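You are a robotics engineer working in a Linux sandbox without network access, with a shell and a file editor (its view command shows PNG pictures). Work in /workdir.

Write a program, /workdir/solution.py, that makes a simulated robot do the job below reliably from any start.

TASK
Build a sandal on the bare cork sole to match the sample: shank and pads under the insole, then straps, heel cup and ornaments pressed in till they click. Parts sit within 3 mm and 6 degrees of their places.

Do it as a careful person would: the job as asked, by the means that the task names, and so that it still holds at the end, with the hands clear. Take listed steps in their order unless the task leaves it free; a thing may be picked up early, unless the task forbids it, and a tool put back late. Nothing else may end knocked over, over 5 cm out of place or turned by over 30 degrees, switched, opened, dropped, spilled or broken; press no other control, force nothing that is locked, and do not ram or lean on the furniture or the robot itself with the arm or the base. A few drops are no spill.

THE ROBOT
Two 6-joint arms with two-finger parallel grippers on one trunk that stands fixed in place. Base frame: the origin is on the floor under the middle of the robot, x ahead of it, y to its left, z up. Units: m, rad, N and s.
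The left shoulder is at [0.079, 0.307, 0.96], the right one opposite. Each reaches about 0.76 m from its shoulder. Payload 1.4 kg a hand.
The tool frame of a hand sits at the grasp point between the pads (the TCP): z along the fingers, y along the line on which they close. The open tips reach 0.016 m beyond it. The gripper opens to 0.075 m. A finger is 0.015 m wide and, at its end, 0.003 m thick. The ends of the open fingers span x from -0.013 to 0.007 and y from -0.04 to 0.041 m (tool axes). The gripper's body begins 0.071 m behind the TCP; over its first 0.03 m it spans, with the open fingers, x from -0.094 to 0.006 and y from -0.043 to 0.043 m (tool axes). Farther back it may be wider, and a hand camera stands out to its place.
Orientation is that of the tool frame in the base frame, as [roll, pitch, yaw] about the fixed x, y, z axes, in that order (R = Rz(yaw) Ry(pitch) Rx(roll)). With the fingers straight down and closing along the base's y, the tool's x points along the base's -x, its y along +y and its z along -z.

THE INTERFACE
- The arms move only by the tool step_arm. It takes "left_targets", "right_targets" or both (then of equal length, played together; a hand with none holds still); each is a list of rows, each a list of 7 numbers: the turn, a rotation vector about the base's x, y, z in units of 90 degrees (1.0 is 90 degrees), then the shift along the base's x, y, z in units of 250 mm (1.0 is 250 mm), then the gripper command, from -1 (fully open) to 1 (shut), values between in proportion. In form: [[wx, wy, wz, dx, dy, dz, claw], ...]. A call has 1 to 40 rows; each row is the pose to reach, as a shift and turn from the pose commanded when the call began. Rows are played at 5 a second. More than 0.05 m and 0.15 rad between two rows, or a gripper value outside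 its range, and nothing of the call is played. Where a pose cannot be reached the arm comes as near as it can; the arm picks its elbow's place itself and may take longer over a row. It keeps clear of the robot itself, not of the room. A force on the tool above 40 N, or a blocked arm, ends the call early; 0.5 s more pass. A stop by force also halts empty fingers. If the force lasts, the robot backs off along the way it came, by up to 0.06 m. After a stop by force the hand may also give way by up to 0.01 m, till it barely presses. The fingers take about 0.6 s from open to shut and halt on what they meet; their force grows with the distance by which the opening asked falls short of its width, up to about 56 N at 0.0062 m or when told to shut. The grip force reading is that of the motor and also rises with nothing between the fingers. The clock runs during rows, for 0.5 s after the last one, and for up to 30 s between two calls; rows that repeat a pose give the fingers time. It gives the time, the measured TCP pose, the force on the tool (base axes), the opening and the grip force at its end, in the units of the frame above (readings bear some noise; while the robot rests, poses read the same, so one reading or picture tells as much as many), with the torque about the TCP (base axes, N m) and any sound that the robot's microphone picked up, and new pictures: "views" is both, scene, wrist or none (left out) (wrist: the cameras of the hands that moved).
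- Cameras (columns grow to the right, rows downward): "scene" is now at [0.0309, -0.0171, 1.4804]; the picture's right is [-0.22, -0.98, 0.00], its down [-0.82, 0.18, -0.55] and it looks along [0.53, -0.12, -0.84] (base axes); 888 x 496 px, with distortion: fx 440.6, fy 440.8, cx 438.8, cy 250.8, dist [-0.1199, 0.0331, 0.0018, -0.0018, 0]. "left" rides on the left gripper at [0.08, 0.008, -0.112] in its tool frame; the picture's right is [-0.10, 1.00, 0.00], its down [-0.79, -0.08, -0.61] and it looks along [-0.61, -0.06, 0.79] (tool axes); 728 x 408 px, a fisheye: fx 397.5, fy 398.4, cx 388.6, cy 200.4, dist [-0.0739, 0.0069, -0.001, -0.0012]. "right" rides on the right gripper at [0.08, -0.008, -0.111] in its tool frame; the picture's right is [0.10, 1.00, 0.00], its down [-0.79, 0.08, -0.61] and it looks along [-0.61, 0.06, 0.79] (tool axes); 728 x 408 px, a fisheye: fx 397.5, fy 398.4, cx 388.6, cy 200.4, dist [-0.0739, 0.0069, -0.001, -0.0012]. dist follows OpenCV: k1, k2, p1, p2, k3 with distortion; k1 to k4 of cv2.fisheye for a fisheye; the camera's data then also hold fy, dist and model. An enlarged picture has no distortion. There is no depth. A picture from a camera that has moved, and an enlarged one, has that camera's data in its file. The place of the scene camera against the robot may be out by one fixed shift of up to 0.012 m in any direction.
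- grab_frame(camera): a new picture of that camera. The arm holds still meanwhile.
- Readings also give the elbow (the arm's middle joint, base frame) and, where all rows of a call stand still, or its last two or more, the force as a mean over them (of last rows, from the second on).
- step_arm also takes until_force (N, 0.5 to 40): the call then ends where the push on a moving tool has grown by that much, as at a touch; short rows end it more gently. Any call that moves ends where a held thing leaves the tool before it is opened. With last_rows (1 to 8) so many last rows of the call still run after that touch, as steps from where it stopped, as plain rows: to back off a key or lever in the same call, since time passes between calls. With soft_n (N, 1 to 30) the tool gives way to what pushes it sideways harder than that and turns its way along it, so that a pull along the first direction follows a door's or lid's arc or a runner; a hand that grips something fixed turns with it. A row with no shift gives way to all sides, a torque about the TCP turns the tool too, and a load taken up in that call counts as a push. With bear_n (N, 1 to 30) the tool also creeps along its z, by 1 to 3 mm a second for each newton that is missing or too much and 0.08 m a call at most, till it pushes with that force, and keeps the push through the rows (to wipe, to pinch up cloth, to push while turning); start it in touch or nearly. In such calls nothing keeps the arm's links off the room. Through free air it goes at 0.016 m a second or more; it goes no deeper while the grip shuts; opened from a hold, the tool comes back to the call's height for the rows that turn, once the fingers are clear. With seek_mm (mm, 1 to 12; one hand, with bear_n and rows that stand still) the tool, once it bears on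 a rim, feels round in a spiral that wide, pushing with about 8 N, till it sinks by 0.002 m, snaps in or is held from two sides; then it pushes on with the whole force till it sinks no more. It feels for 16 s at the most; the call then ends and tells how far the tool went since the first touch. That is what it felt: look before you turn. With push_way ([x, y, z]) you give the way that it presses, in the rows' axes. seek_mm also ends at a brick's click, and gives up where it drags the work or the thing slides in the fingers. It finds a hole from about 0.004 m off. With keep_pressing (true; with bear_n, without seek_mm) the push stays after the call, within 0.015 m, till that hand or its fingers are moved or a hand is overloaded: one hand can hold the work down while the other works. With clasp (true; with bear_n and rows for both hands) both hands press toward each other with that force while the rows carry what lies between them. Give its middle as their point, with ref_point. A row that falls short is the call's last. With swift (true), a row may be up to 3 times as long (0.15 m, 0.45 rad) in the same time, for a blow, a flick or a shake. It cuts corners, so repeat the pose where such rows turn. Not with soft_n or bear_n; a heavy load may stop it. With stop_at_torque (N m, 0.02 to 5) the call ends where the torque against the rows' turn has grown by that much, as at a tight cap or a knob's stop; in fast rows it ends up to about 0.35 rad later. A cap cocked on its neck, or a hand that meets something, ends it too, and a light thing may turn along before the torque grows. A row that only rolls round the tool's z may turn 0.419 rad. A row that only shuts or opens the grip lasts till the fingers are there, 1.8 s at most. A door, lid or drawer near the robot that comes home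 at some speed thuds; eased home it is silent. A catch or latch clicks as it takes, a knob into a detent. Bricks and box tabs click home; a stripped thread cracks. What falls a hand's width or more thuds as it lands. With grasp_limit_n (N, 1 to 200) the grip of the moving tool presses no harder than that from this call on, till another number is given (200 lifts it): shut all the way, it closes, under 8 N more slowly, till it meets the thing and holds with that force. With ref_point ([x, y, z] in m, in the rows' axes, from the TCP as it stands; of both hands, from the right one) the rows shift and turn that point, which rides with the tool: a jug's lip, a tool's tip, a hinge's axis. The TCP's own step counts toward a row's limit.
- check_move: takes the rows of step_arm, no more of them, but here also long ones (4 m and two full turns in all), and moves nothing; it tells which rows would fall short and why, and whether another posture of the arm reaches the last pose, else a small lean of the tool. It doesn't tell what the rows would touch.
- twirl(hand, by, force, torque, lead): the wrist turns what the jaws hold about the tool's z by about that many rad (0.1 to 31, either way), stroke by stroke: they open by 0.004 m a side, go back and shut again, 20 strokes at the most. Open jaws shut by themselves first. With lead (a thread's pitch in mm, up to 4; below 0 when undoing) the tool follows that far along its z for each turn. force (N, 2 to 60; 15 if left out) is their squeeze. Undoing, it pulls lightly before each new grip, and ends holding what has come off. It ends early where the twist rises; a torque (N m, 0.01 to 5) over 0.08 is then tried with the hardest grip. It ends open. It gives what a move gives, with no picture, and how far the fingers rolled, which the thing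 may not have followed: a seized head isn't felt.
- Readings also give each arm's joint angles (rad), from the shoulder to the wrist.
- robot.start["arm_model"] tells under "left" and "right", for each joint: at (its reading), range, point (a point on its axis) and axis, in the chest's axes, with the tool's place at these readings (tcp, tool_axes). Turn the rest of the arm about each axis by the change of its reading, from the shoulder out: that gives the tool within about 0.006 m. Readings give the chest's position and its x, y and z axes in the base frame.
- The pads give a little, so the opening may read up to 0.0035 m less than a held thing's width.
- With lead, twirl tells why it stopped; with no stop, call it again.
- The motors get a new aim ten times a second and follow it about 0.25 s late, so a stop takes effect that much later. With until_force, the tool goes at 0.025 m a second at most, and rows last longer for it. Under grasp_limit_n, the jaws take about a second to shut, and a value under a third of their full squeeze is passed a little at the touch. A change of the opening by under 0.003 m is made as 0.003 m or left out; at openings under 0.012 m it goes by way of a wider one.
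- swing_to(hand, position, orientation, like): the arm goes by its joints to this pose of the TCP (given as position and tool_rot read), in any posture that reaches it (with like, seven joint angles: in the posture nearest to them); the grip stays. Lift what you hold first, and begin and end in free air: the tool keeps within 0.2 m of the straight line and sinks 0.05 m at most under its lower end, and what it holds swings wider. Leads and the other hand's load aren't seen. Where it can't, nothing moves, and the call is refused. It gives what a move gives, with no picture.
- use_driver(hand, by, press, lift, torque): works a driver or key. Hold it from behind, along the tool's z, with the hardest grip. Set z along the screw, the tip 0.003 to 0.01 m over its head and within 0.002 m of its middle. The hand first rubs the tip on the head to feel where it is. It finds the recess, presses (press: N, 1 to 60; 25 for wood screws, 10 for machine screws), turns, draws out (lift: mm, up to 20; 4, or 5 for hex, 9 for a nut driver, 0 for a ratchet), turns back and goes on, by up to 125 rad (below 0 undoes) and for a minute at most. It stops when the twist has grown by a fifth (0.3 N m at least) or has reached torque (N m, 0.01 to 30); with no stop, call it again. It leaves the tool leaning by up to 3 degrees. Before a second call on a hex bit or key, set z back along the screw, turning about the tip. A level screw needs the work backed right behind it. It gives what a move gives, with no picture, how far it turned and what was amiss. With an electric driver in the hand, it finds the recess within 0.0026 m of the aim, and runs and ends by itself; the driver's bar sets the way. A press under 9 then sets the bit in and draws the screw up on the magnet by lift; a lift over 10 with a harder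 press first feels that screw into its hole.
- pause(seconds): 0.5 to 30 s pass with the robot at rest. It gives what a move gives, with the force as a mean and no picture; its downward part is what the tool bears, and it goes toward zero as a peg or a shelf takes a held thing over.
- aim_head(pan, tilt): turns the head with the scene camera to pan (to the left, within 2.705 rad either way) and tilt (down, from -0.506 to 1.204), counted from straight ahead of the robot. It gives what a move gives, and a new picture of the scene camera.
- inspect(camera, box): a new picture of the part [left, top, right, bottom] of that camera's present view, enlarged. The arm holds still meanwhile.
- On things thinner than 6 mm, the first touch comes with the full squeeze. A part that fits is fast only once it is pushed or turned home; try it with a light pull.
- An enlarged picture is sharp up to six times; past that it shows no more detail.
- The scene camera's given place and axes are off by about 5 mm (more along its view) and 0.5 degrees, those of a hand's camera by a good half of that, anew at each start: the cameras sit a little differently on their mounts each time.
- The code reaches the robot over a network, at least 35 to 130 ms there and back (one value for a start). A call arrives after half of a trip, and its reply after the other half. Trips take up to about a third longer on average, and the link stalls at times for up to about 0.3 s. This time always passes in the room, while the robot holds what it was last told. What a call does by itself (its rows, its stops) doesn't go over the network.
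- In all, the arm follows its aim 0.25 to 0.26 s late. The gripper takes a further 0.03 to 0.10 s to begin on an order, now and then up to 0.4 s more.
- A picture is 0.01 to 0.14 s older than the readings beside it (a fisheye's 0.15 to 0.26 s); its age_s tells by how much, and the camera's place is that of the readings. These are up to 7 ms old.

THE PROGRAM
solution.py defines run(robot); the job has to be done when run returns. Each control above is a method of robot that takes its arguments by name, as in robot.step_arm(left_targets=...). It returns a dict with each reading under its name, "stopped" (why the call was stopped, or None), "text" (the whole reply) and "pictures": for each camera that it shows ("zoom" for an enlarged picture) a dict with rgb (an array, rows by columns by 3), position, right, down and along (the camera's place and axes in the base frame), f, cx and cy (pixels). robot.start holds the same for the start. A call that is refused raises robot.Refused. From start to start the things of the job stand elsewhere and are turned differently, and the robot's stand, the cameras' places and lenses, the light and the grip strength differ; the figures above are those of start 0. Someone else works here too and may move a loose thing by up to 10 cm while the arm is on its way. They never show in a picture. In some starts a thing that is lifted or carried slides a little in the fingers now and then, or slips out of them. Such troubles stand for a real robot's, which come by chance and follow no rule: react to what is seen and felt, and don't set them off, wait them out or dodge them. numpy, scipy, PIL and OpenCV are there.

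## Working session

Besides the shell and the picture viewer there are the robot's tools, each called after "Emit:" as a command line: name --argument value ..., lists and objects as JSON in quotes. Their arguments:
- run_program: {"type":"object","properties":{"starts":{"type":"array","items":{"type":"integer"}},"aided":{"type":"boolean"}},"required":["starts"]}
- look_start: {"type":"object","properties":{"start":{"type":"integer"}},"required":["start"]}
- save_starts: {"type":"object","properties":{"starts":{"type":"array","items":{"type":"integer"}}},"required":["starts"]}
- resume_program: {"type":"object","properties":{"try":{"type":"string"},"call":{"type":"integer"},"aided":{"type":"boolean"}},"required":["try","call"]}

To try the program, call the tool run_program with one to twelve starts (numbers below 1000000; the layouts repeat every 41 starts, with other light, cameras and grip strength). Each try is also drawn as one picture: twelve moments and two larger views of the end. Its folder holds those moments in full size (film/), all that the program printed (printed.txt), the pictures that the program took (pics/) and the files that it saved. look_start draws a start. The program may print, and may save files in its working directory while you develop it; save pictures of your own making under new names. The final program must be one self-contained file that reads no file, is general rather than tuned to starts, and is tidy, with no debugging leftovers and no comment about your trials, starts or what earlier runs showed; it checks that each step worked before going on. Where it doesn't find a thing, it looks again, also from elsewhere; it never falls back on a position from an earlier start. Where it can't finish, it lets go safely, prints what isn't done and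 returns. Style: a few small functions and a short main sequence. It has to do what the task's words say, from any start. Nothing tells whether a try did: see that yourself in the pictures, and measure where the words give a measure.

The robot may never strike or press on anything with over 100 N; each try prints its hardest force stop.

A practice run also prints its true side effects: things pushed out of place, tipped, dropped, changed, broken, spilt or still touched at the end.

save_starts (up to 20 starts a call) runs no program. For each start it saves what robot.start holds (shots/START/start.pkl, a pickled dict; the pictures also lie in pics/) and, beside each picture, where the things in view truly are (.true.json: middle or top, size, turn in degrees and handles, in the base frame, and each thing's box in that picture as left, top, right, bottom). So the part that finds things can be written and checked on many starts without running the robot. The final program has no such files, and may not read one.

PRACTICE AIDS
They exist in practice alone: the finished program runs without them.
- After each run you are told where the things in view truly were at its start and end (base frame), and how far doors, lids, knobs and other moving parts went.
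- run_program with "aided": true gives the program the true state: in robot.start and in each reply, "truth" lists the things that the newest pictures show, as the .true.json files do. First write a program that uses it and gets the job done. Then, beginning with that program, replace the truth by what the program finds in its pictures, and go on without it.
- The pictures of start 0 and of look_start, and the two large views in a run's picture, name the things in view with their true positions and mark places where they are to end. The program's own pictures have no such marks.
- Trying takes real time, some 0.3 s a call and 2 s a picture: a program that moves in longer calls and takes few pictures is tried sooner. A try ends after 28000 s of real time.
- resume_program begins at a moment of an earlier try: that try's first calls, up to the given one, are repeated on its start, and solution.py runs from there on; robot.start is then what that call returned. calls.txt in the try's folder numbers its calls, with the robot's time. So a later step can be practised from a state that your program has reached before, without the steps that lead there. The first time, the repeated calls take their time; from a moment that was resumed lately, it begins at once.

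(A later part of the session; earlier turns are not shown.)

```bash
cd /workdir; wc -l src/*; cat src/10_geom.py src/20_models.py src/30_vision.py
```

```text
   219 src/10_geom.py
   192 src/20_models.py
   188 src/30_vision.py
   214 src/40_find.py
   185 src/50_arm.py
   330 src/60_plan.py
   236 src/70_bench.py
   125 src/80_work.py
   231 src/85_fit.py
    64 src/90_main.py
  1984 total
import contextlib
import copy
import functools
import itertools

import cv2
import numpy as np
from scipy import ndimage, sparse
from scipy.interpolate import CubicSpline
from scipy.optimize import least_squares
from scipy.spatial.transform import Rotation

MM = 0.001
UP = np.array([0.0, 0.0, 1.0])


# ---------------------------------------------------------------- geometry

def turn(axis, angle):
    """Rotation matrices about axis 0, 1 or 2."""
    angle = np.asarray(angle, float)
    i, j = (axis + 1) % 3, (axis + 2) % 3
    R = np.zeros(angle.shape + (3, 3))
    R[..., axis, axis] = 1
    R[..., i, i] = R[..., j, j] = np.cos(angle)
    R[..., j, i] = np.sin(angle)
    R[..., i, j] = -np.sin(angle)
    return R


def pose(R=np.eye(3), p=(0, 0, 0)):
    R, p = np.asarray(R, float), np.asarray(p, float)
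    T = np.zeros(np.broadcast_shapes(R.shape[:-2], p.shape[:-1]) + (4, 4))
    T[..., :3, :3], T[..., :3, 3], T[..., 3, 3] = R, p, 1
    return T


def shift(*p):
    return pose(p=np.ravel(p))


def backed(tool, by):
    return tool @ shift(0, 0, -by)


def raised(T, by):
    return shift(0, 0, by) @ T


def inv(T):
    Rt = T[..., :3, :3].swapaxes(-1, -2)
    return pose(Rt, -(Rt @ T[..., :3, 3:])[..., 0])


def apply(T, points):
    return points @ T[..., :3, :3].swapaxes(-1, -2) + T[..., None, :3, 3]


def unit(v):
    return v / (np.linalg.norm(v, axis=-1, keepdims=True) + 1e-12)


def few(points):
    return points[::max(1, len(points) // 150)]


def rotvec(R):
    return Rotation.from_matrix(R[..., :3, :3]).as_rotvec()


def gap(A, B):
    """Shift and turn (6 numbers, in the parent's axes) that take pose B to pose A."""
    return np.r_[A[:3, 3] - B[:3, 3], rotvec(A[:3, :3] @ B[:3, :3].T)]


def nudged(T, d):
    return pose(Rotation.from_rotvec(d[3:]).as_matrix() @ T[:3, :3], T[:3, 3] + d[:3])


# ---------------------------------------------------------------- solids

(TABLE, LEATHER, CORK, PIT, BLACK, BEIGE, WOOD, GOLD, SILVER, STEEL, BLUE, GREEN, FINGER, SHADE, CARD, THREAD,
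 MIRROR) = range(17)
TONES = np.array([
    (0, 0, 0), (-0.26, 0.52, 0.21), (-0.12, 0.29, 0.21), (-0.2, 0.29, 0.2), (-0.47, 0.1, 0.02), (0.04, 0.08, 0.08),
    (-0.15, 0.24, 0.2), (-0.16, 0.28, 0.65), (-0.02, -0.05, -0.1), (-0.08, -0.07, -0.14), (-0.11, -0.84, -0.5),
    (-0.14, -0.58, 0.54), (-0.36, -0.04, -0.13), (-0.41, 0.52, 0.29), (0.11, -0.035, -0.07), (0.05, 0.03, 0),
    (-0.03, 0, 0)], np.float32)


def area_vector(loop):
    return np.cross(loop, np.roll(loop, -1, axis=0)).sum(0) / 2


def loft(rings, material, caps=True):
    """Faces of the solid that runs through these rings of points (mm)."""
    rings = np.asarray(rings, float)
    sides = np.stack([rings[:-1], np.roll(rings[:-1], -1, 1), np.roll(rings[1:], -1, 1), rings[1:]], 2)
    loops = list(sides.reshape(-1, 4, 3)) + [rings[0][::-1], rings[-1]]
    way = 1 if sum(area_vector(loop) @ loop.mean(0) for loop in loops) > 0 else -1
    return [(material, [loop[::way]]) for loop in (loops if caps else loops[:-2])]


def level(outline, z):
    return np.c_[outline, np.full(len(outline), z)]


def prism(outline, low, high, material, caps=True):
    return loft([level(outline, low), level(outline, high)], material, caps)


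def pit(outline, low, high, material):
    """Walls of a hollow."""
    return [(material, [loop[::-1]]) for _, (loop,) in prism(outline, low, high, material, caps=False)]


def flat(outline, z, material, holes=()):
    loop = level(outline, z)
    return [(material, [loop[::1 if area_vector(loop)[2] > 0 else -1]] + [level(h, z) for h in holes])]


def oblong(w, h, x=0, y=0, r=0, steps=4):
    corners = np.array([[1, 1], [-1, 1], [-1, -1], [1, -1]]) * [w / 2 - r, h / 2 - r] + [x, y]
    if not r:
        return corners
    a = (np.arange(4)[:, None] + np.linspace(0, 1, steps + 1)) * np.pi / 2
    return (corners[:, None] + r * np.stack([np.cos(a), np.sin(a)], -1)).reshape(-1, 2)


def circle(r, x=0, y=0, n=24):
    a = np.arange(n) * 2 * np.pi / n
    return np.c_[x + r * np.cos(a), y + r * np.sin(a)]


def lathe(profile, material, n=24, x=0):
    return loft([level(circle(r, x, 0, n), z) for r, z in profile], material)


def curve(points, count):
    """A smooth line through the points."""
    run = np.r_[0, np.cumsum(np.linalg.norm(np.diff(points, axis=0), axis=1))]
    return CubicSpline(run, points)(np.interp(np.linspace(0, len(run) - 1, count), np.arange(len(run)), run))


def moved(faces, T):
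    return [(m, [loop @ T[:3, :3].T + T[:3, 3] / MM for loop in loops]) for m, loops in faces]


def loop_normals(loop):
    return unit(np.roll(loop, -1, 0) - np.roll(loop, 1, 0))[:, ::-1] * [1, -1]


def normals_of(line):
    d = unit(np.gradient(line[:, :2], axis=0))
    return np.c_[d[:, 1], -d[:, 0]]


class Solid:
    """Flat faces with their colours, and the edges where they meet."""

    def __init__(self, faces):
        self.faces = faces
        self.material = np.array([m for m, _ in faces])
        self.normal = unit(np.array([area_vector(loops[0]) for _, loops in faces]))
        self.anchor = np.array([loops[0].mean(0) for _, loops in faces]) * MM
        loops = [(f, loop) for f, (_, ls) in enumerate(faces) for loop in ls]
        ends = np.concatenate([np.stack([loop, np.roll(loop, -1, 0)], 1) for _, loop in loops])
        owner = np.concatenate([np.full(len(loop), f) for f, loop in loops])
        ids = np.unique(ends.reshape(-1, 3).round(4) + 0.0, axis=0, return_inverse=True)[1].reshape(-1, 2)
        _, self.first, edge = np.unique(np.sort(ids, 1), axis=0, return_index=True, return_inverse=True)
        self.ends = ends[self.first] * MM
        self.sides = np.stack([owner[self.first]] * 2, 1)
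        self.sides[edge.ravel(), 1] = owner
        self.rims = sparse.csr_matrix((np.ones(len(owner), np.float32), (owner, edge.ravel())))
        a, b = self.sides.T
        self.sharp = (a == b) | (self.material[a] != self.material[b]) | ((self.normal[a] * self.normal[b]).sum(1) < 0.8)
        self.points = np.unique(self.ends.reshape(-1, 3), axis=0)
        self.low, self.high = self.points.min(0), self.points.max(0)
        self.middle = (self.low + self.high) / 2
        self.radius = np.linalg.norm(self.points - self.middle, axis=1).max()

    def skin(self):
        """Points on the surface, about a millimetre apart, and their materials."""
        points, materials = [], []
        for (material, loops), n in zip(self.faces, self.normal):
            u = unit(loops[0][1] - loops[0][0])
            axes = np.stack([u, np.cross(n, u)])
            plane = [(loop - loops[0][0]) @ axes.T for loop in loops]
            low, size = plane[0].min(0), np.ptp(plane[0], axis=0) + 1e-6
            cells = np.ceil(size).astype(int)
            mask = cv2.fillPoly(np.zeros(cells[::-1] + 1, np.uint8),
                                [np.rint((p - low) / size * cells).astype(np.int32) for p in plane], 1)
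            points.append((np.argwhere(mask)[:, ::-1] * size / cells + low) @ axes + loops[0][0])
            materials.append(np.full(len(points[-1]), material))
        points = np.concatenate(points)
        keep = np.unique(np.rint(points / 0.9).astype(int) @ [1, 1000, 1000000], return_index=True)[1]
        return points[keep] * MM, np.concatenate(materials)[keep]

    def hit(self, T, rays):
        """Depth and face met by each ray (x, y at depth 1) of a camera in whose frame this lies at T."""
        depth, face = np.full(len(rays), np.inf), np.full(len(rays), -1)
        ends = apply(T, self.ends)
        if ends[..., 2].max() < 0.02:
            return depth, face
        ends = (ends[..., :2] / np.maximum(ends[..., 2:], 0.005)).astype(np.float32)
        near = np.flatnonzero(((rays >= ends.min((0, 1))) & (rays <= ends.max((0, 1)))).all(1))
        (x0, y0), (x1, y1) = ends.transpose(1, 2, 0)[..., None]
        x, y = rays[near].T.astype(np.float32)
        crossed = ((y0 > y) != (y1 > y)) & (((x1 - x0) * (y - y0) > (y1 - y0) * (x - x0)) == (y1 > y0))
        normal = self.normal @ T[:3, :3].T
        offset = (normal * apply(T, self.anchor)).sum(1)
        front = np.flatnonzero(offset < 0)
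        f, r = np.nonzero((self.rims[front] @ crossed.astype(np.float32)).astype(np.int8) & 1)
        f, r = front[f], near[r]
        z = np.abs(offset[f] / ((normal[f, :2] * rays[r]).sum(1) + normal[f, 2] + 1e-12))
        order = np.argsort(-z)
        depth[r[order]], face[r[order]] = z[order], f[order]
        return depth, face


# ---------------------------------------------------------------- the things, measured in mm

TOP, FLOOR, TAB, STUD_PIN, BUCKLE_PIN = 34.0, 31.1, 9.5, 5.6, 3.9
OUTLINE = curve(np.array([
    (-0.7, -127.8), (-17.9, -122.3), (-26.6, -115.2), (-33.3, -104.1), (-37.2, -87.1), (-39.5, -59.7),
    (-41.7, -30.8), (-45.9, -1.4), (-48.9, 26.0), (-48.6, 48.6), (-44.4, 71.7), (-37.4, 91.2), (-27.2, 107.4),
    (-15.2, 119.1), (-3.3, 125.3), (8.7, 127.0), (18.4, 125.1), (28.0, 118.5), (37.1, 106.7), (44.6, 89.0),
    (48.3, 68.9), (49.0, 44.9), (45.8, 20.4), (40.3, -9.2), (37.3, -34.7), (37.0, -63.7), (35.6, -88.6),
    (31.9, -104.3), (25.2, -115.3), (16.5, -122.4), (-0.7, -127.8)]), 91)[:-1]
SLOTS = {"heel cup": (-0.78, -82.0, 32.23, 10), "instep strap": (-2.0, -22.5, 34.94, 20),
         "wide strap": (-1.6, 29.7, 41.95, 28), "toe strap": (2.39, 73.8, 39.95, 12)}
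POCKETS = {"shank": (oblong(14, 90), -1.62, -17.57, 6), "heel pad": (circle(17.85, n=32), -0.61, -90.86, 9),
           "forefoot pad": (oblong(52, 30, r=12), 0.38, 53.74, 9)}
ARCHES = {
    "toe strap": [(40.0, 9.5), (38.9, 16.3), (35.6, 22.1), (29.9, 27.0), (21.6, 30.7), (11.6, 33.1), (0, 34.0)],
    "wide strap": [(42.0, 9.5), (40.8, 23.1), (37.6, 33.5), (32.2, 41.7), (24.2, 47.5), (13.7, 50.6), (0, 51.8)],
    "instep strap": [(35.0, 9.5), (34.3, 29.3), (32.0, 46.4), (28.1, 59.8), (25.6, 64.7), (22.5, 68.6),
                     (18.7, 71.2), (14.2, 72.9), (0, 74.0)]}
STITCHES = {"toe strap": (24, 4.44), "wide strap": (31, 4.37), "instep strap": (37, 4.22)}
CUP_MIDDLE = 24
CUP_WALL = [(32.7, 46.9, 27.7), (31.9, 37.1, 37.0), (30.5, 27.8, 43.7), (28.0, 19.4, 48.6), (23.3, 11.6, 52.6),
            (16.2, 5.1, 55.4), (7.4, 1.3, 56.9), (0, -0.1, 57.3)]


def mirrored(half):
    half = np.array(half, float)
    other = half[-2::-1].copy()
    other[:, 0] *= -1
    return np.r_[half, other]


def inset(by, from_slots):
    """The sole's outline drawn in by so much, with a notch where a slot comes near."""
    line = OUTLINE + by * loop_normals(OUTLINE)
    for x, y, half, width in SLOTS.values():
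        ends = y + np.array([-1, 1]) * (width / 2 + 3 + from_slots)
        for side, end in itertools.product((-1, 1), ends):
            after = np.roll(line, -1, 0)
            i = np.flatnonzero(((line[:, 1] > end) != (after[:, 1] > end)) & (line[:, 0] * side > 0))[0]
            cuts = [line[i] + (after[i] - line[i]) * (end + d - line[i, 1]) / (after[i, 1] - line[i, 1])
                    for d in (0.01 * side, -0.01 * side)]
            if abs(cuts[0][0] - x) > half - 2 - from_slots:
                line = np.insert(line, i + 1, cuts, axis=0)
        beside = (line[:, 1] > ends[0]) & (line[:, 1] < ends[1])
        line[beside, 0] = x + np.clip(line[beside, 0] - x, 2 + from_slots - half, half - 2 - from_slots)
    return line


def sole_faces():
    slots = [oblong(10.8, 3.8, -0.75, -122.4)]
    slots += [oblong(3.8, width + 0.8, x + side * half, y) for x, y, half, width in SLOTS.values() for side in (-1, 1)]
    pockets = [(shape * (1 + 1.15 / np.ptp(shape, axis=0)) + [x, y], FLOOR - depth)
               for shape, x, y, depth in POCKETS.values()]
    recess = inset(8.6, 0)
    faces = prism(OUTLINE, 0, 5.1, BLACK, False) + prism(OUTLINE, 5.1, 31, CORK, False)
    faces += prism(OUTLINE, 31, TOP, LEATHER, False) + flat(OUTLINE, TOP, LEATHER, [recess] + slots)
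    faces += pit(recess, FLOOR, TOP, SHADE) + flat(recess, FLOOR, CORK, [shape for shape, _ in pockets])
    for slot in slots:
        faces += pit(slot, 24, TOP, SHADE) + flat(slot, 24, SHADE)
    for shape, low in pockets:
        faces += pit(shape, low, FLOOR, PIT) + flat(shape, low, PIT)
    return faces


def pad_faces(name, material, scale):
    shape, depth = scale * POCKETS[name][0], POCKETS[name][3]
    profile = ((0.9, 0), (0, 0.9), (0, depth - 0.9), (0.9, depth))
    return loft([level(shape - by * loop_normals(shape), z) for by, z in profile], material)


def tab_faces(width, x, y=0.0, angle=0.0):
    rings = [level(oblong(1.2, width - 2.8), 0), level(oblong(3, width), 2), level(oblong(3, width), TAB - 0.001)]
    return moved(loft(rings, LEATHER), pose(turn(2, angle), [x * MM, y * MM, 0]))


def arch_of(name):
    line = curve(mirrored(ARCHES[name]), 2 * len(mirrored(ARCHES[name])) - 1)
    normals = normals_of(line)
    normals[[0, -1]] = (1, 0), (-1, 0)
    return line, normals


def strap_faces(name):
    width, (line, normals) = SLOTS[name][3], arch_of(name)
    rings = [[(x + i * nx * 1.48, j * (width / 2 + 2.95), z + i * nz * 1.48) for i, j in oblong(2, 2)]
             for (x, z), (nx, nz) in zip(line, normals)]
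    return loft(rings, LEATHER) + tab_faces(width, line[0, 0]) + tab_faces(width, -line[0, 0])


def stitch_faces(name):
    (count, pitch), line = STITCHES[name], curve(mirrored(ARCHES[name]), 400)
    line += 1.55 * normals_of(line)
    run = np.r_[0, np.cumsum(np.linalg.norm(np.diff(line, axis=0), axis=1))]
    along, across = oblong(2.5, 0.9).T
    at = run[-1] / 2 + pitch * (np.arange(count)[:, None] - (count - 1) / 2) + along
    return [(THREAD, [np.c_[x, side * (SLOTS[name][3] / 2 + 0.8) - across, z]])
            for x, z in zip(*(np.interp(at, run, v) for v in line.T)) for side in (-1, 1)]


def cup_faces():
    wall = curve(mirrored(CUP_WALL), 29)
    rings = [[(*(point[:2] + i * normal * 1.37), z) for i, z in ((1, TAB), (-1, TAB), (-1, point[2]), (1, point[2]))]
             for point, normal in zip(wall, normals_of(wall))]
    return loft(rings, LEATHER) + tab_faces(10, 32.23, 40.5) + tab_faces(10, -32.23, 40.5) + tab_faces(10, 0, 0, np.pi / 2)


def stud_faces(radius, dome, pin, material, wall):
    cap = [(dome * np.cos(a), 10.66 + 4 * np.sin(a)) for a in np.radians([0, 25, 50, 72])]
    body = lathe([(radius, STUD_PIN), (radius, 10.65)] + cap, material)
    return ([(wall, loops) for _, loops in body[:24]] + body[24:]
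            + lathe([(pin - 1.05, 0), (pin, 1.7), (pin, STUD_PIN - 0.001)], material, 12))


def buckle_faces():
    half = mirrored([(25.4, 0), (24.5, 5.4), (21.6, 8.55), (16.0, 11.0), (9.6, 12.0), (0, 10.85)])
    line, section = curve(np.r_[half, -half[1:]], 41)[:-1], mirrored([(2.26, 0), (2.43, 0.75), (2.1, 2.2), (1.2, 3.2), (0, 3.5)])
    plan = line[:, None] + section[:, :1] * loop_normals(line)[:, None]
    rings = np.dstack([plan, 3.8 + section[:, 1] - 4.1 * (plan[..., 0] / 25) ** 2])
    faces = loft(np.r_[rings, rings[:1]], GOLD, False) + prism(oblong(21.65, 10.8), BUCKLE_PIN, 6.3, GOLD)
    faces += prism(oblong(6.9, 18), BUCKLE_PIN + 0.1, 6.55, GOLD)
    faces += sum((flat(oblong(20, 2.4, 0, y, 1.1, 2), 6.6, STEEL) for y in (-3.73, 0, 3.73)), [])
    return faces + sum((lathe([(0.1, 0), (1.35, 1.3), (0.85, 1.35), (0.85, BUCKLE_PIN - 0.01)], STEEL, 8, x) for x in (-7, 7)), [])


def stand_faces():
    posts = prism(circle(6, 0, 7, 12), 6.01, 18, WOOD) + prism(circle(5, 0, 45, 12), 6.01, 18, WOOD)
    return prism(oblong(50, 150), 0, 6, WOOD) + prism(oblong(18, 64, 0, -38), 6.01, 18, WOOD) + posts


def sign_faces():
    card = np.array([(-19.5, -45, 2), (-1.1, -45, 48), (-1.1, 45, 48), (-19.5, 45, 2)])
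    return loft([[(-20, y, 0), (20, y, 0), (0, y, 50)] for y in (-48, 48)], WOOD) + [(CARD, [card])]


def seat(x, y, z):
    return shift(x * MM, y * MM, z * MM)


def on_strap(name, pin):
    return SEATS[name] @ seat(0, 0, ARCHES[name][-1][1] + 1.5 - pin)


SEATS = {name: seat(x, y, FLOOR - depth) for name, (_, x, y, depth) in POCKETS.items()}
SEATS["insole"] = seat(0, 0, FLOOR)
SEATS.update({name: seat(*SLOTS[name][:2], TOP - TAB) for name in ARCHES})
SEATS["heel cup"] = seat(-0.77, -122.4, TOP - TAB)
CARRIERS = {"small stud": "toe strap", "buckle": "wide strap", "large stud": "instep strap"}
INLAYS, UPPERS = (*POCKETS, "insole"), (*ARCHES, "heel cup")
PINS = {"small stud": STUD_PIN, "buckle": BUCKLE_PIN, "large stud": STUD_PIN}
SEATS.update({name: on_strap(strap, PINS[name]) for name, strap in CARRIERS.items()})

FACES = {"shank": prism(POCKETS["shank"][0], 0, 6, STEEL), "heel pad": pad_faces("heel pad", BLUE, 0.979),
         "forefoot pad": pad_faces("forefoot pad", GREEN, 0.988)}
FACES.update({name: strap_faces(name) for name in ARCHES})
FACES.update({
    "sole": sole_faces(), "insole": prism(inset(9.6, 1), 0, 4, BEIGE), "heel cup": cup_faces(),
    "small stud": stud_faces(7, 5.1, 2.1, GOLD, GOLD), "large stud": stud_faces(11, 8, 3, SILVER, MIRROR), "buckle": buckle_faces(),
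    "stand": stand_faces(), "block": prism(oblong(50, 30), 0, 12, WOOD), "rest": prism(oblong(30, 220), 0, 14, WOOD),
    "sign": sign_faces()})


@functools.lru_cache(maxsize=20)
def sandal(parts):
    """The sole with these parts in their places."""
    shown = [name for name in parts if name not in POCKETS or "insole" not in parts]
    return Solid(FACES["sole"] + [face for name in shown for face in moved(FACES[name], SEATS[name])])


FACES["sample"] = [(m, [loop[::-1] * [-1, 1, 1] for loop in loops]) for m, loops in sandal(tuple(SEATS)).faces]
SOLIDS = {name: Solid(faces) for name, faces in FACES.items()}
CLOSE_UP = {**SOLIDS, **{name: Solid(FACES[name] + stitch_faces(name)) for name in ARCHES}}

FINGER_RINGS = [(16, 4.2, -3.8, 0.1, 1.8), (15.5, 6, -5.4, 0.1, 2.7), (2, 6, -17.7, 0.1, 5.2), (-11.4, 6.1, -29.9, 0.9, 7.6),
                (-24.3, 6.2, -41, 1.6, 12.9), (-47.6, 6.3, -63, 3, 22.6), (-62, 6.4, -90, 3.6, 25)]


def tips(opening):
    """Corners of the pads' ends in the tool frame; they reach a little beyond what shows of the fingers."""
    return np.array([(x, y * (opening / 2 + 3), 17.2) for x in (-7.7, 7.7) for y in (-1, 1)]) * MM


@functools.lru_cache(maxsize=40)
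def fingers(opening):
    """Both fingers and the gripper's body in the tool frame, at this opening in mm."""
    faces = prism(oblong(100, 86, -44), -90, -63, FINGER)
    for side in (-1, 1):
        faces += loft([[(x, side * (opening / 2 + y), z)
                        for x, y in ((front, inner), (front, outer), (back, min(outer, inner + 3)), (back, inner))]
                       for z, front, back, inner, outer in FINGER_RINGS], FINGER)
    return Solid(faces)


# ---------------------------------------------------------------- seeing

def tone(rgb):
    """Brightness, redness and yellowness, such that light and colour cast only add to them."""
    r, g, b = np.moveaxis(np.log(np.asarray(rgb, np.float32) + 6), -1, 0)
    return np.stack([0.35 * (r + g + b) / 3, 1.3 * (r - g), 0.9 * (g - b)], -1).astype(np.float32)


def sample(image, pixels):
    x, y = np.moveaxis(pixels.astype(np.float32), -1, 0)
    return cv2.remap(image, x, y, cv2.INTER_LINEAR, borderMode=cv2.BORDER_REPLICATE)


def raw_pixels(lens, points):
    """Where points in a camera's frame show in its distorted picture."""
    r = np.linalg.norm(points[:, :2], axis=1, keepdims=True) + 1e-9
    out = np.arctan2(r, points[:, 2:]) if lens["model"] == "fisheye" else r / points[:, 2:]
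    return lens["f"] * out * (1 + lens["dist"][0] * out ** 2 + lens["dist"][1] * out ** 4) * points[:, :2] / r + [lens["cx"], lens["cy"]]


class Picture:
    """A picture without distortion and its camera's pose in some frame."""

    def __init__(self, shot, T=None):
        self.T = pose(np.c_[shot["right"], shot["down"], shot["along"]], shot["position"]) if T is None else T
        self.f, self.centre = shot["f"], np.array([shot["cx"], shot["cy"]]) - 0.5
        self.rgb = np.asarray(shot["rgb"])
        self.size = np.array(self.rgb.shape[1::-1])
        self.blurs = {}

    def placed(self, T):
        other = copy.copy(self)
        other.T = T
        return other

    def scale(self, point):
        """Pixels to a metre at this point."""
        return self.f / ((point - self.T[:3, 3]) @ self.T[:3, 2])

    def tones(self, blur):
        if blur not in self.blurs:
            self.blurs[blur] = tone(cv2.GaussianBlur(self.rgb.astype(np.float32), (0, 0), blur))
        return self.blurs[blur]

    def pixels(self, points):
        local = (points - self.T[:3, 3]) @ self.T[:3, :3]
        return local[..., :2] / np.maximum(local[..., 2:], 1e-3) * self.f + self.centre

    def shows(self, points, margin=0):
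        pixels = self.pixels(points)
        return ((pixels > margin) & (pixels < self.size - margin)).all(-1)

    def read(self, pixels, blur):
        return sample(self.tones(blur), pixels)


class Outline:
    """Points on the visible edges of a solid, with the change of tone to be expected across each."""

    def __init__(self, picture, solid, T, others=(), count=400):
        view = inv(picture.T)
        local = view @ T
        front = ((inv(local)[:3, 3] - solid.anchor) * solid.normal).sum(1) > 0
        a, b = front[solid.sides.T]
        edges = np.flatnonzero((a != b) | (a & solid.sharp))
        ends = picture.pixels(apply(T, solid.ends[edges]))
        along = ends[:, 1] - ends[:, 0]
        shown = ((ends.max(1) > 0) & (ends.min(1) < picture.size)).all(1)
        run = np.r_[0, np.cumsum(np.minimum(np.linalg.norm(along, axis=1), 1000) * shown + 1e-9)]
        at = (np.arange(count) + (0.5 + 0.618 * np.arange(count)) % 1) / count * run[-1]
        k = np.maximum(np.searchsorted(run, at) - 1, 0)
        edge, part = edges[k], (at - run[k]) / (run[k + 1] - run[k])
        points = solid.ends[edge, 0] + part[:, None] * (solid.ends[edge, 1] - solid.ends[edge, 0])
        depth, pixels = apply(local, points)[:, 2], picture.pixels(apply(T, points))
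        normal = unit(along[k])[:, ::-1] * [1, -1]
        rays = (np.r_[pixels - 0.05 * normal, pixels + 0.05 * normal] - picture.centre) / picture.f
        z, face = solid.hit(local, rays)
        own = face >= 0
        material = np.where(own, solid.material[face], TABLE)
        for other, place in others:
            z2, face2 = other.hit(view @ place, rays)
            nearer = z2 < z
            z[nearer], material[nearer], own[nearer] = z2[nearer], other.material[face2[nearer]], False
        z, own, material, face = (v.reshape(2, -1) for v in (z, own, material, face))
        on = own & ((np.abs(z - depth) < 0.6 * MM) | (face[..., None] == solid.sides[edge]).any(-1))
        smooth = on.all(0) & (material[0] == material[1]) & (solid.normal[face].prod(0).sum(1) > 0.8)
        keep = on.any(0) & (on | (z > depth - 0.6 * MM)).all(0) & ~smooth & picture.shows(apply(T, points), 3) & (depth > 0.02)
        self.edge, self.part, self.points, self.normal = edge[keep], part[keep], points[keep], normal[keep]
        self.pixels, self.material, self.on = pixels[keep], material[:, keep], on[:, keep]
        self.change = TONES[self.material[1]] - TONES[self.material[0]]
        self.plain = np.linalg.norm(self.change, axis=1) < 0.05
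        self.change[self.plain] = [0.1, 0, 0]
        self.spacing = run[-1] / count

    def strength(self, step):
        """How well steps of tone, one set for each point, agree with those expected: 0 to 1."""
        shape = (-1,) + (1,) * (step.ndim - 2)
        size = np.linalg.norm(self.change, axis=1).reshape(shape)
        seen = np.einsum("n...k,nk->n...", step, unit(self.change).astype(np.float32))
        seen = np.where(self.plain.reshape(shape), np.abs(step[..., 0]), seen)
        return np.maximum(seen, 0) / (np.abs(seen) + 0.25 * size + 0.03)

    def measure(self, picture, reach):
        """Offset of the best edge within reach (pixels) along each point's normal, and its strength."""
        blur = 0.8 if reach < 10 else 1.5
        stride = max(0.5, reach / 16)
        s = np.arange(-reach, reach + 0.01, stride)
        line = self.pixels[:, None] + s[:, None] * self.normal[:, None]
        n, t = self.normal[:, None], self.normal[:, None, ::-1] * [1, -1]
        step = sum(picture.read(line + 1.3 * blur * n + k * t, blur) - picture.read(line - 1.3 * blur * n + k * t, blur)
                   for k in (-1.5, 0, 1.5)) / 3
        power = self.strength(step)
        peak = (power[:, 1:-1] >= power[:, :-2]) & (power[:, 1:-1] > power[:, 2:])
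        best = np.argmax(peak * power[:, 1:-1] * (1 - 0.35 * (s[1:-1] / reach) ** 2), axis=1)
        rows = np.arange(len(best))
        a, b, c = (power[rows, best + i] for i in range(3))
        offset = s[best + 1] + stride * np.clip(0.5 * (a - c) / np.minimum(a - 2 * b + c, -1e-6), -1, 1)
        return offset, b * peak[rows, best]


def slopes(picture, outline, T):
    """Pixels by which each outline point moves along its normal for a nudge of the pose T."""
    world = apply(T, outline.points)
    local = (world - picture.T[:3, 3]) @ picture.T[:3, :3]
    n = outline.normal
    g = np.c_[n, -(n * local[:, :2]).sum(1) / local[:, 2]] * (picture.f / local[:, 2:]) @ picture.T[:3, :3].T
    return np.c_[g, np.cross(world - T[:3, 3], g)]


def slide(picture, outline, reach):
    """The shift in the picture, up to reach pixels, at which the outline fits best, and how well."""
    stride = max(1.5, reach / 20)
    s = np.arange(-reach, reach + 0.01, stride)
    grid = np.stack(np.meshgrid(s, s), -1).reshape(-1, 2)
    blur = round(0.7 * stride * 2) / 2
    at, n = outline.pixels[:, None] + grid, 1.5 * blur * outline.normal[:, None]
    power = outline.strength(picture.read(at + n, blur) - picture.read(at - n, blur))
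    weight = np.where(outline.plain, 0.3, 1.0)
    score = weight @ power / weight.sum() * (1 - 0.1 * (grid ** 2).sum(1) / reach ** 2)
    return grid[score.argmax()], score.max()


def swung(picture, solid, T, reach, others=()):
    """The pose T, swung about the camera by up to reach metres to where the solid's outline fits best."""
    outline = Outline(picture, solid, T, others, 250)
    if len(outline.points) < 15:
        return T
    eye, middle = picture.T[:3, 3], apply(T, outline.points).mean(0)
    step = picture.T[:3, :2] @ slide(picture, outline, reach * picture.scale(middle))[0] / picture.scale(middle)
    R = Rotation.align_vectors([middle + step - eye], [middle - eye])[0].as_matrix()
    return pose(R, eye - R @ eye) @ T


def belief(T, pivot, spread):
    """Information on the pose T, from spreads of its shift and turn along and about the axes of a pivot."""
    back, arm = pivot[:3, :3].T, pivot[:3, 3] - T[:3, 3]
    A = np.block([[back, back @ np.cross(np.eye(3), arm).T], [0 * back, back]]) / np.array(spread)[:, None]
    return A.T @ A


class Fit:
    """The pose of a solid that best explains the edges in some pictures, given a guess and its spread."""

    def __init__(self, views, solid, guess, spread, reaches=(16, 8, 4, 3), start=None, count=500):
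        self.T = guess if start is None else start
        prior = np.diag(1 / np.square(spread)) if np.ndim(spread) == 1 else spread
        self.quality, self.info, self.seen = 0.0, prior, 0
        for reach in reaches:
            outlines = [(p, Outline(p, solid, self.T, others, count)) for p, others in views]
            outlines = [(p, o) for p, o in outlines if len(o.points)]
            if sum(len(o.points) for _, o in outlines) < 15:
                self.quality = 0.0
                return
            J = np.concatenate([slopes(p, o, self.T) for p, o in outlines])
            offset, power = np.concatenate([o.measure(p, reach) for p, o in outlines], axis=1)
            plain = np.concatenate([o.plain for _, o in outlines])
            density = np.concatenate([np.full(len(o.points), min(1, o.spacing / 12)) for _, o in outlines])
            trust = np.clip(power / 0.6, 0, 1) ** 2 * np.where(plain, 0.3, 1) * density
            d, pull = np.zeros(6), gap(guess, self.T)
            for scale in reach * np.geomspace(0.6, 0.2, 6):
                w = trust / (1 + ((offset - J @ d) / scale) ** 2) ** 2 / (0.7 * scale) ** 2
                self.info = J.T @ (w[:, None] * J) + prior
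                d = np.linalg.solve(self.info, J.T @ (w * offset) + prior @ pull)
            self.T = nudged(self.T, d)
            good = (np.abs(offset - J @ d) < reach / 2) & (power > 0.3)
            self.quality, self.seen = np.average(good, weights=np.where(plain, 0.1, 1)), len(good)
```

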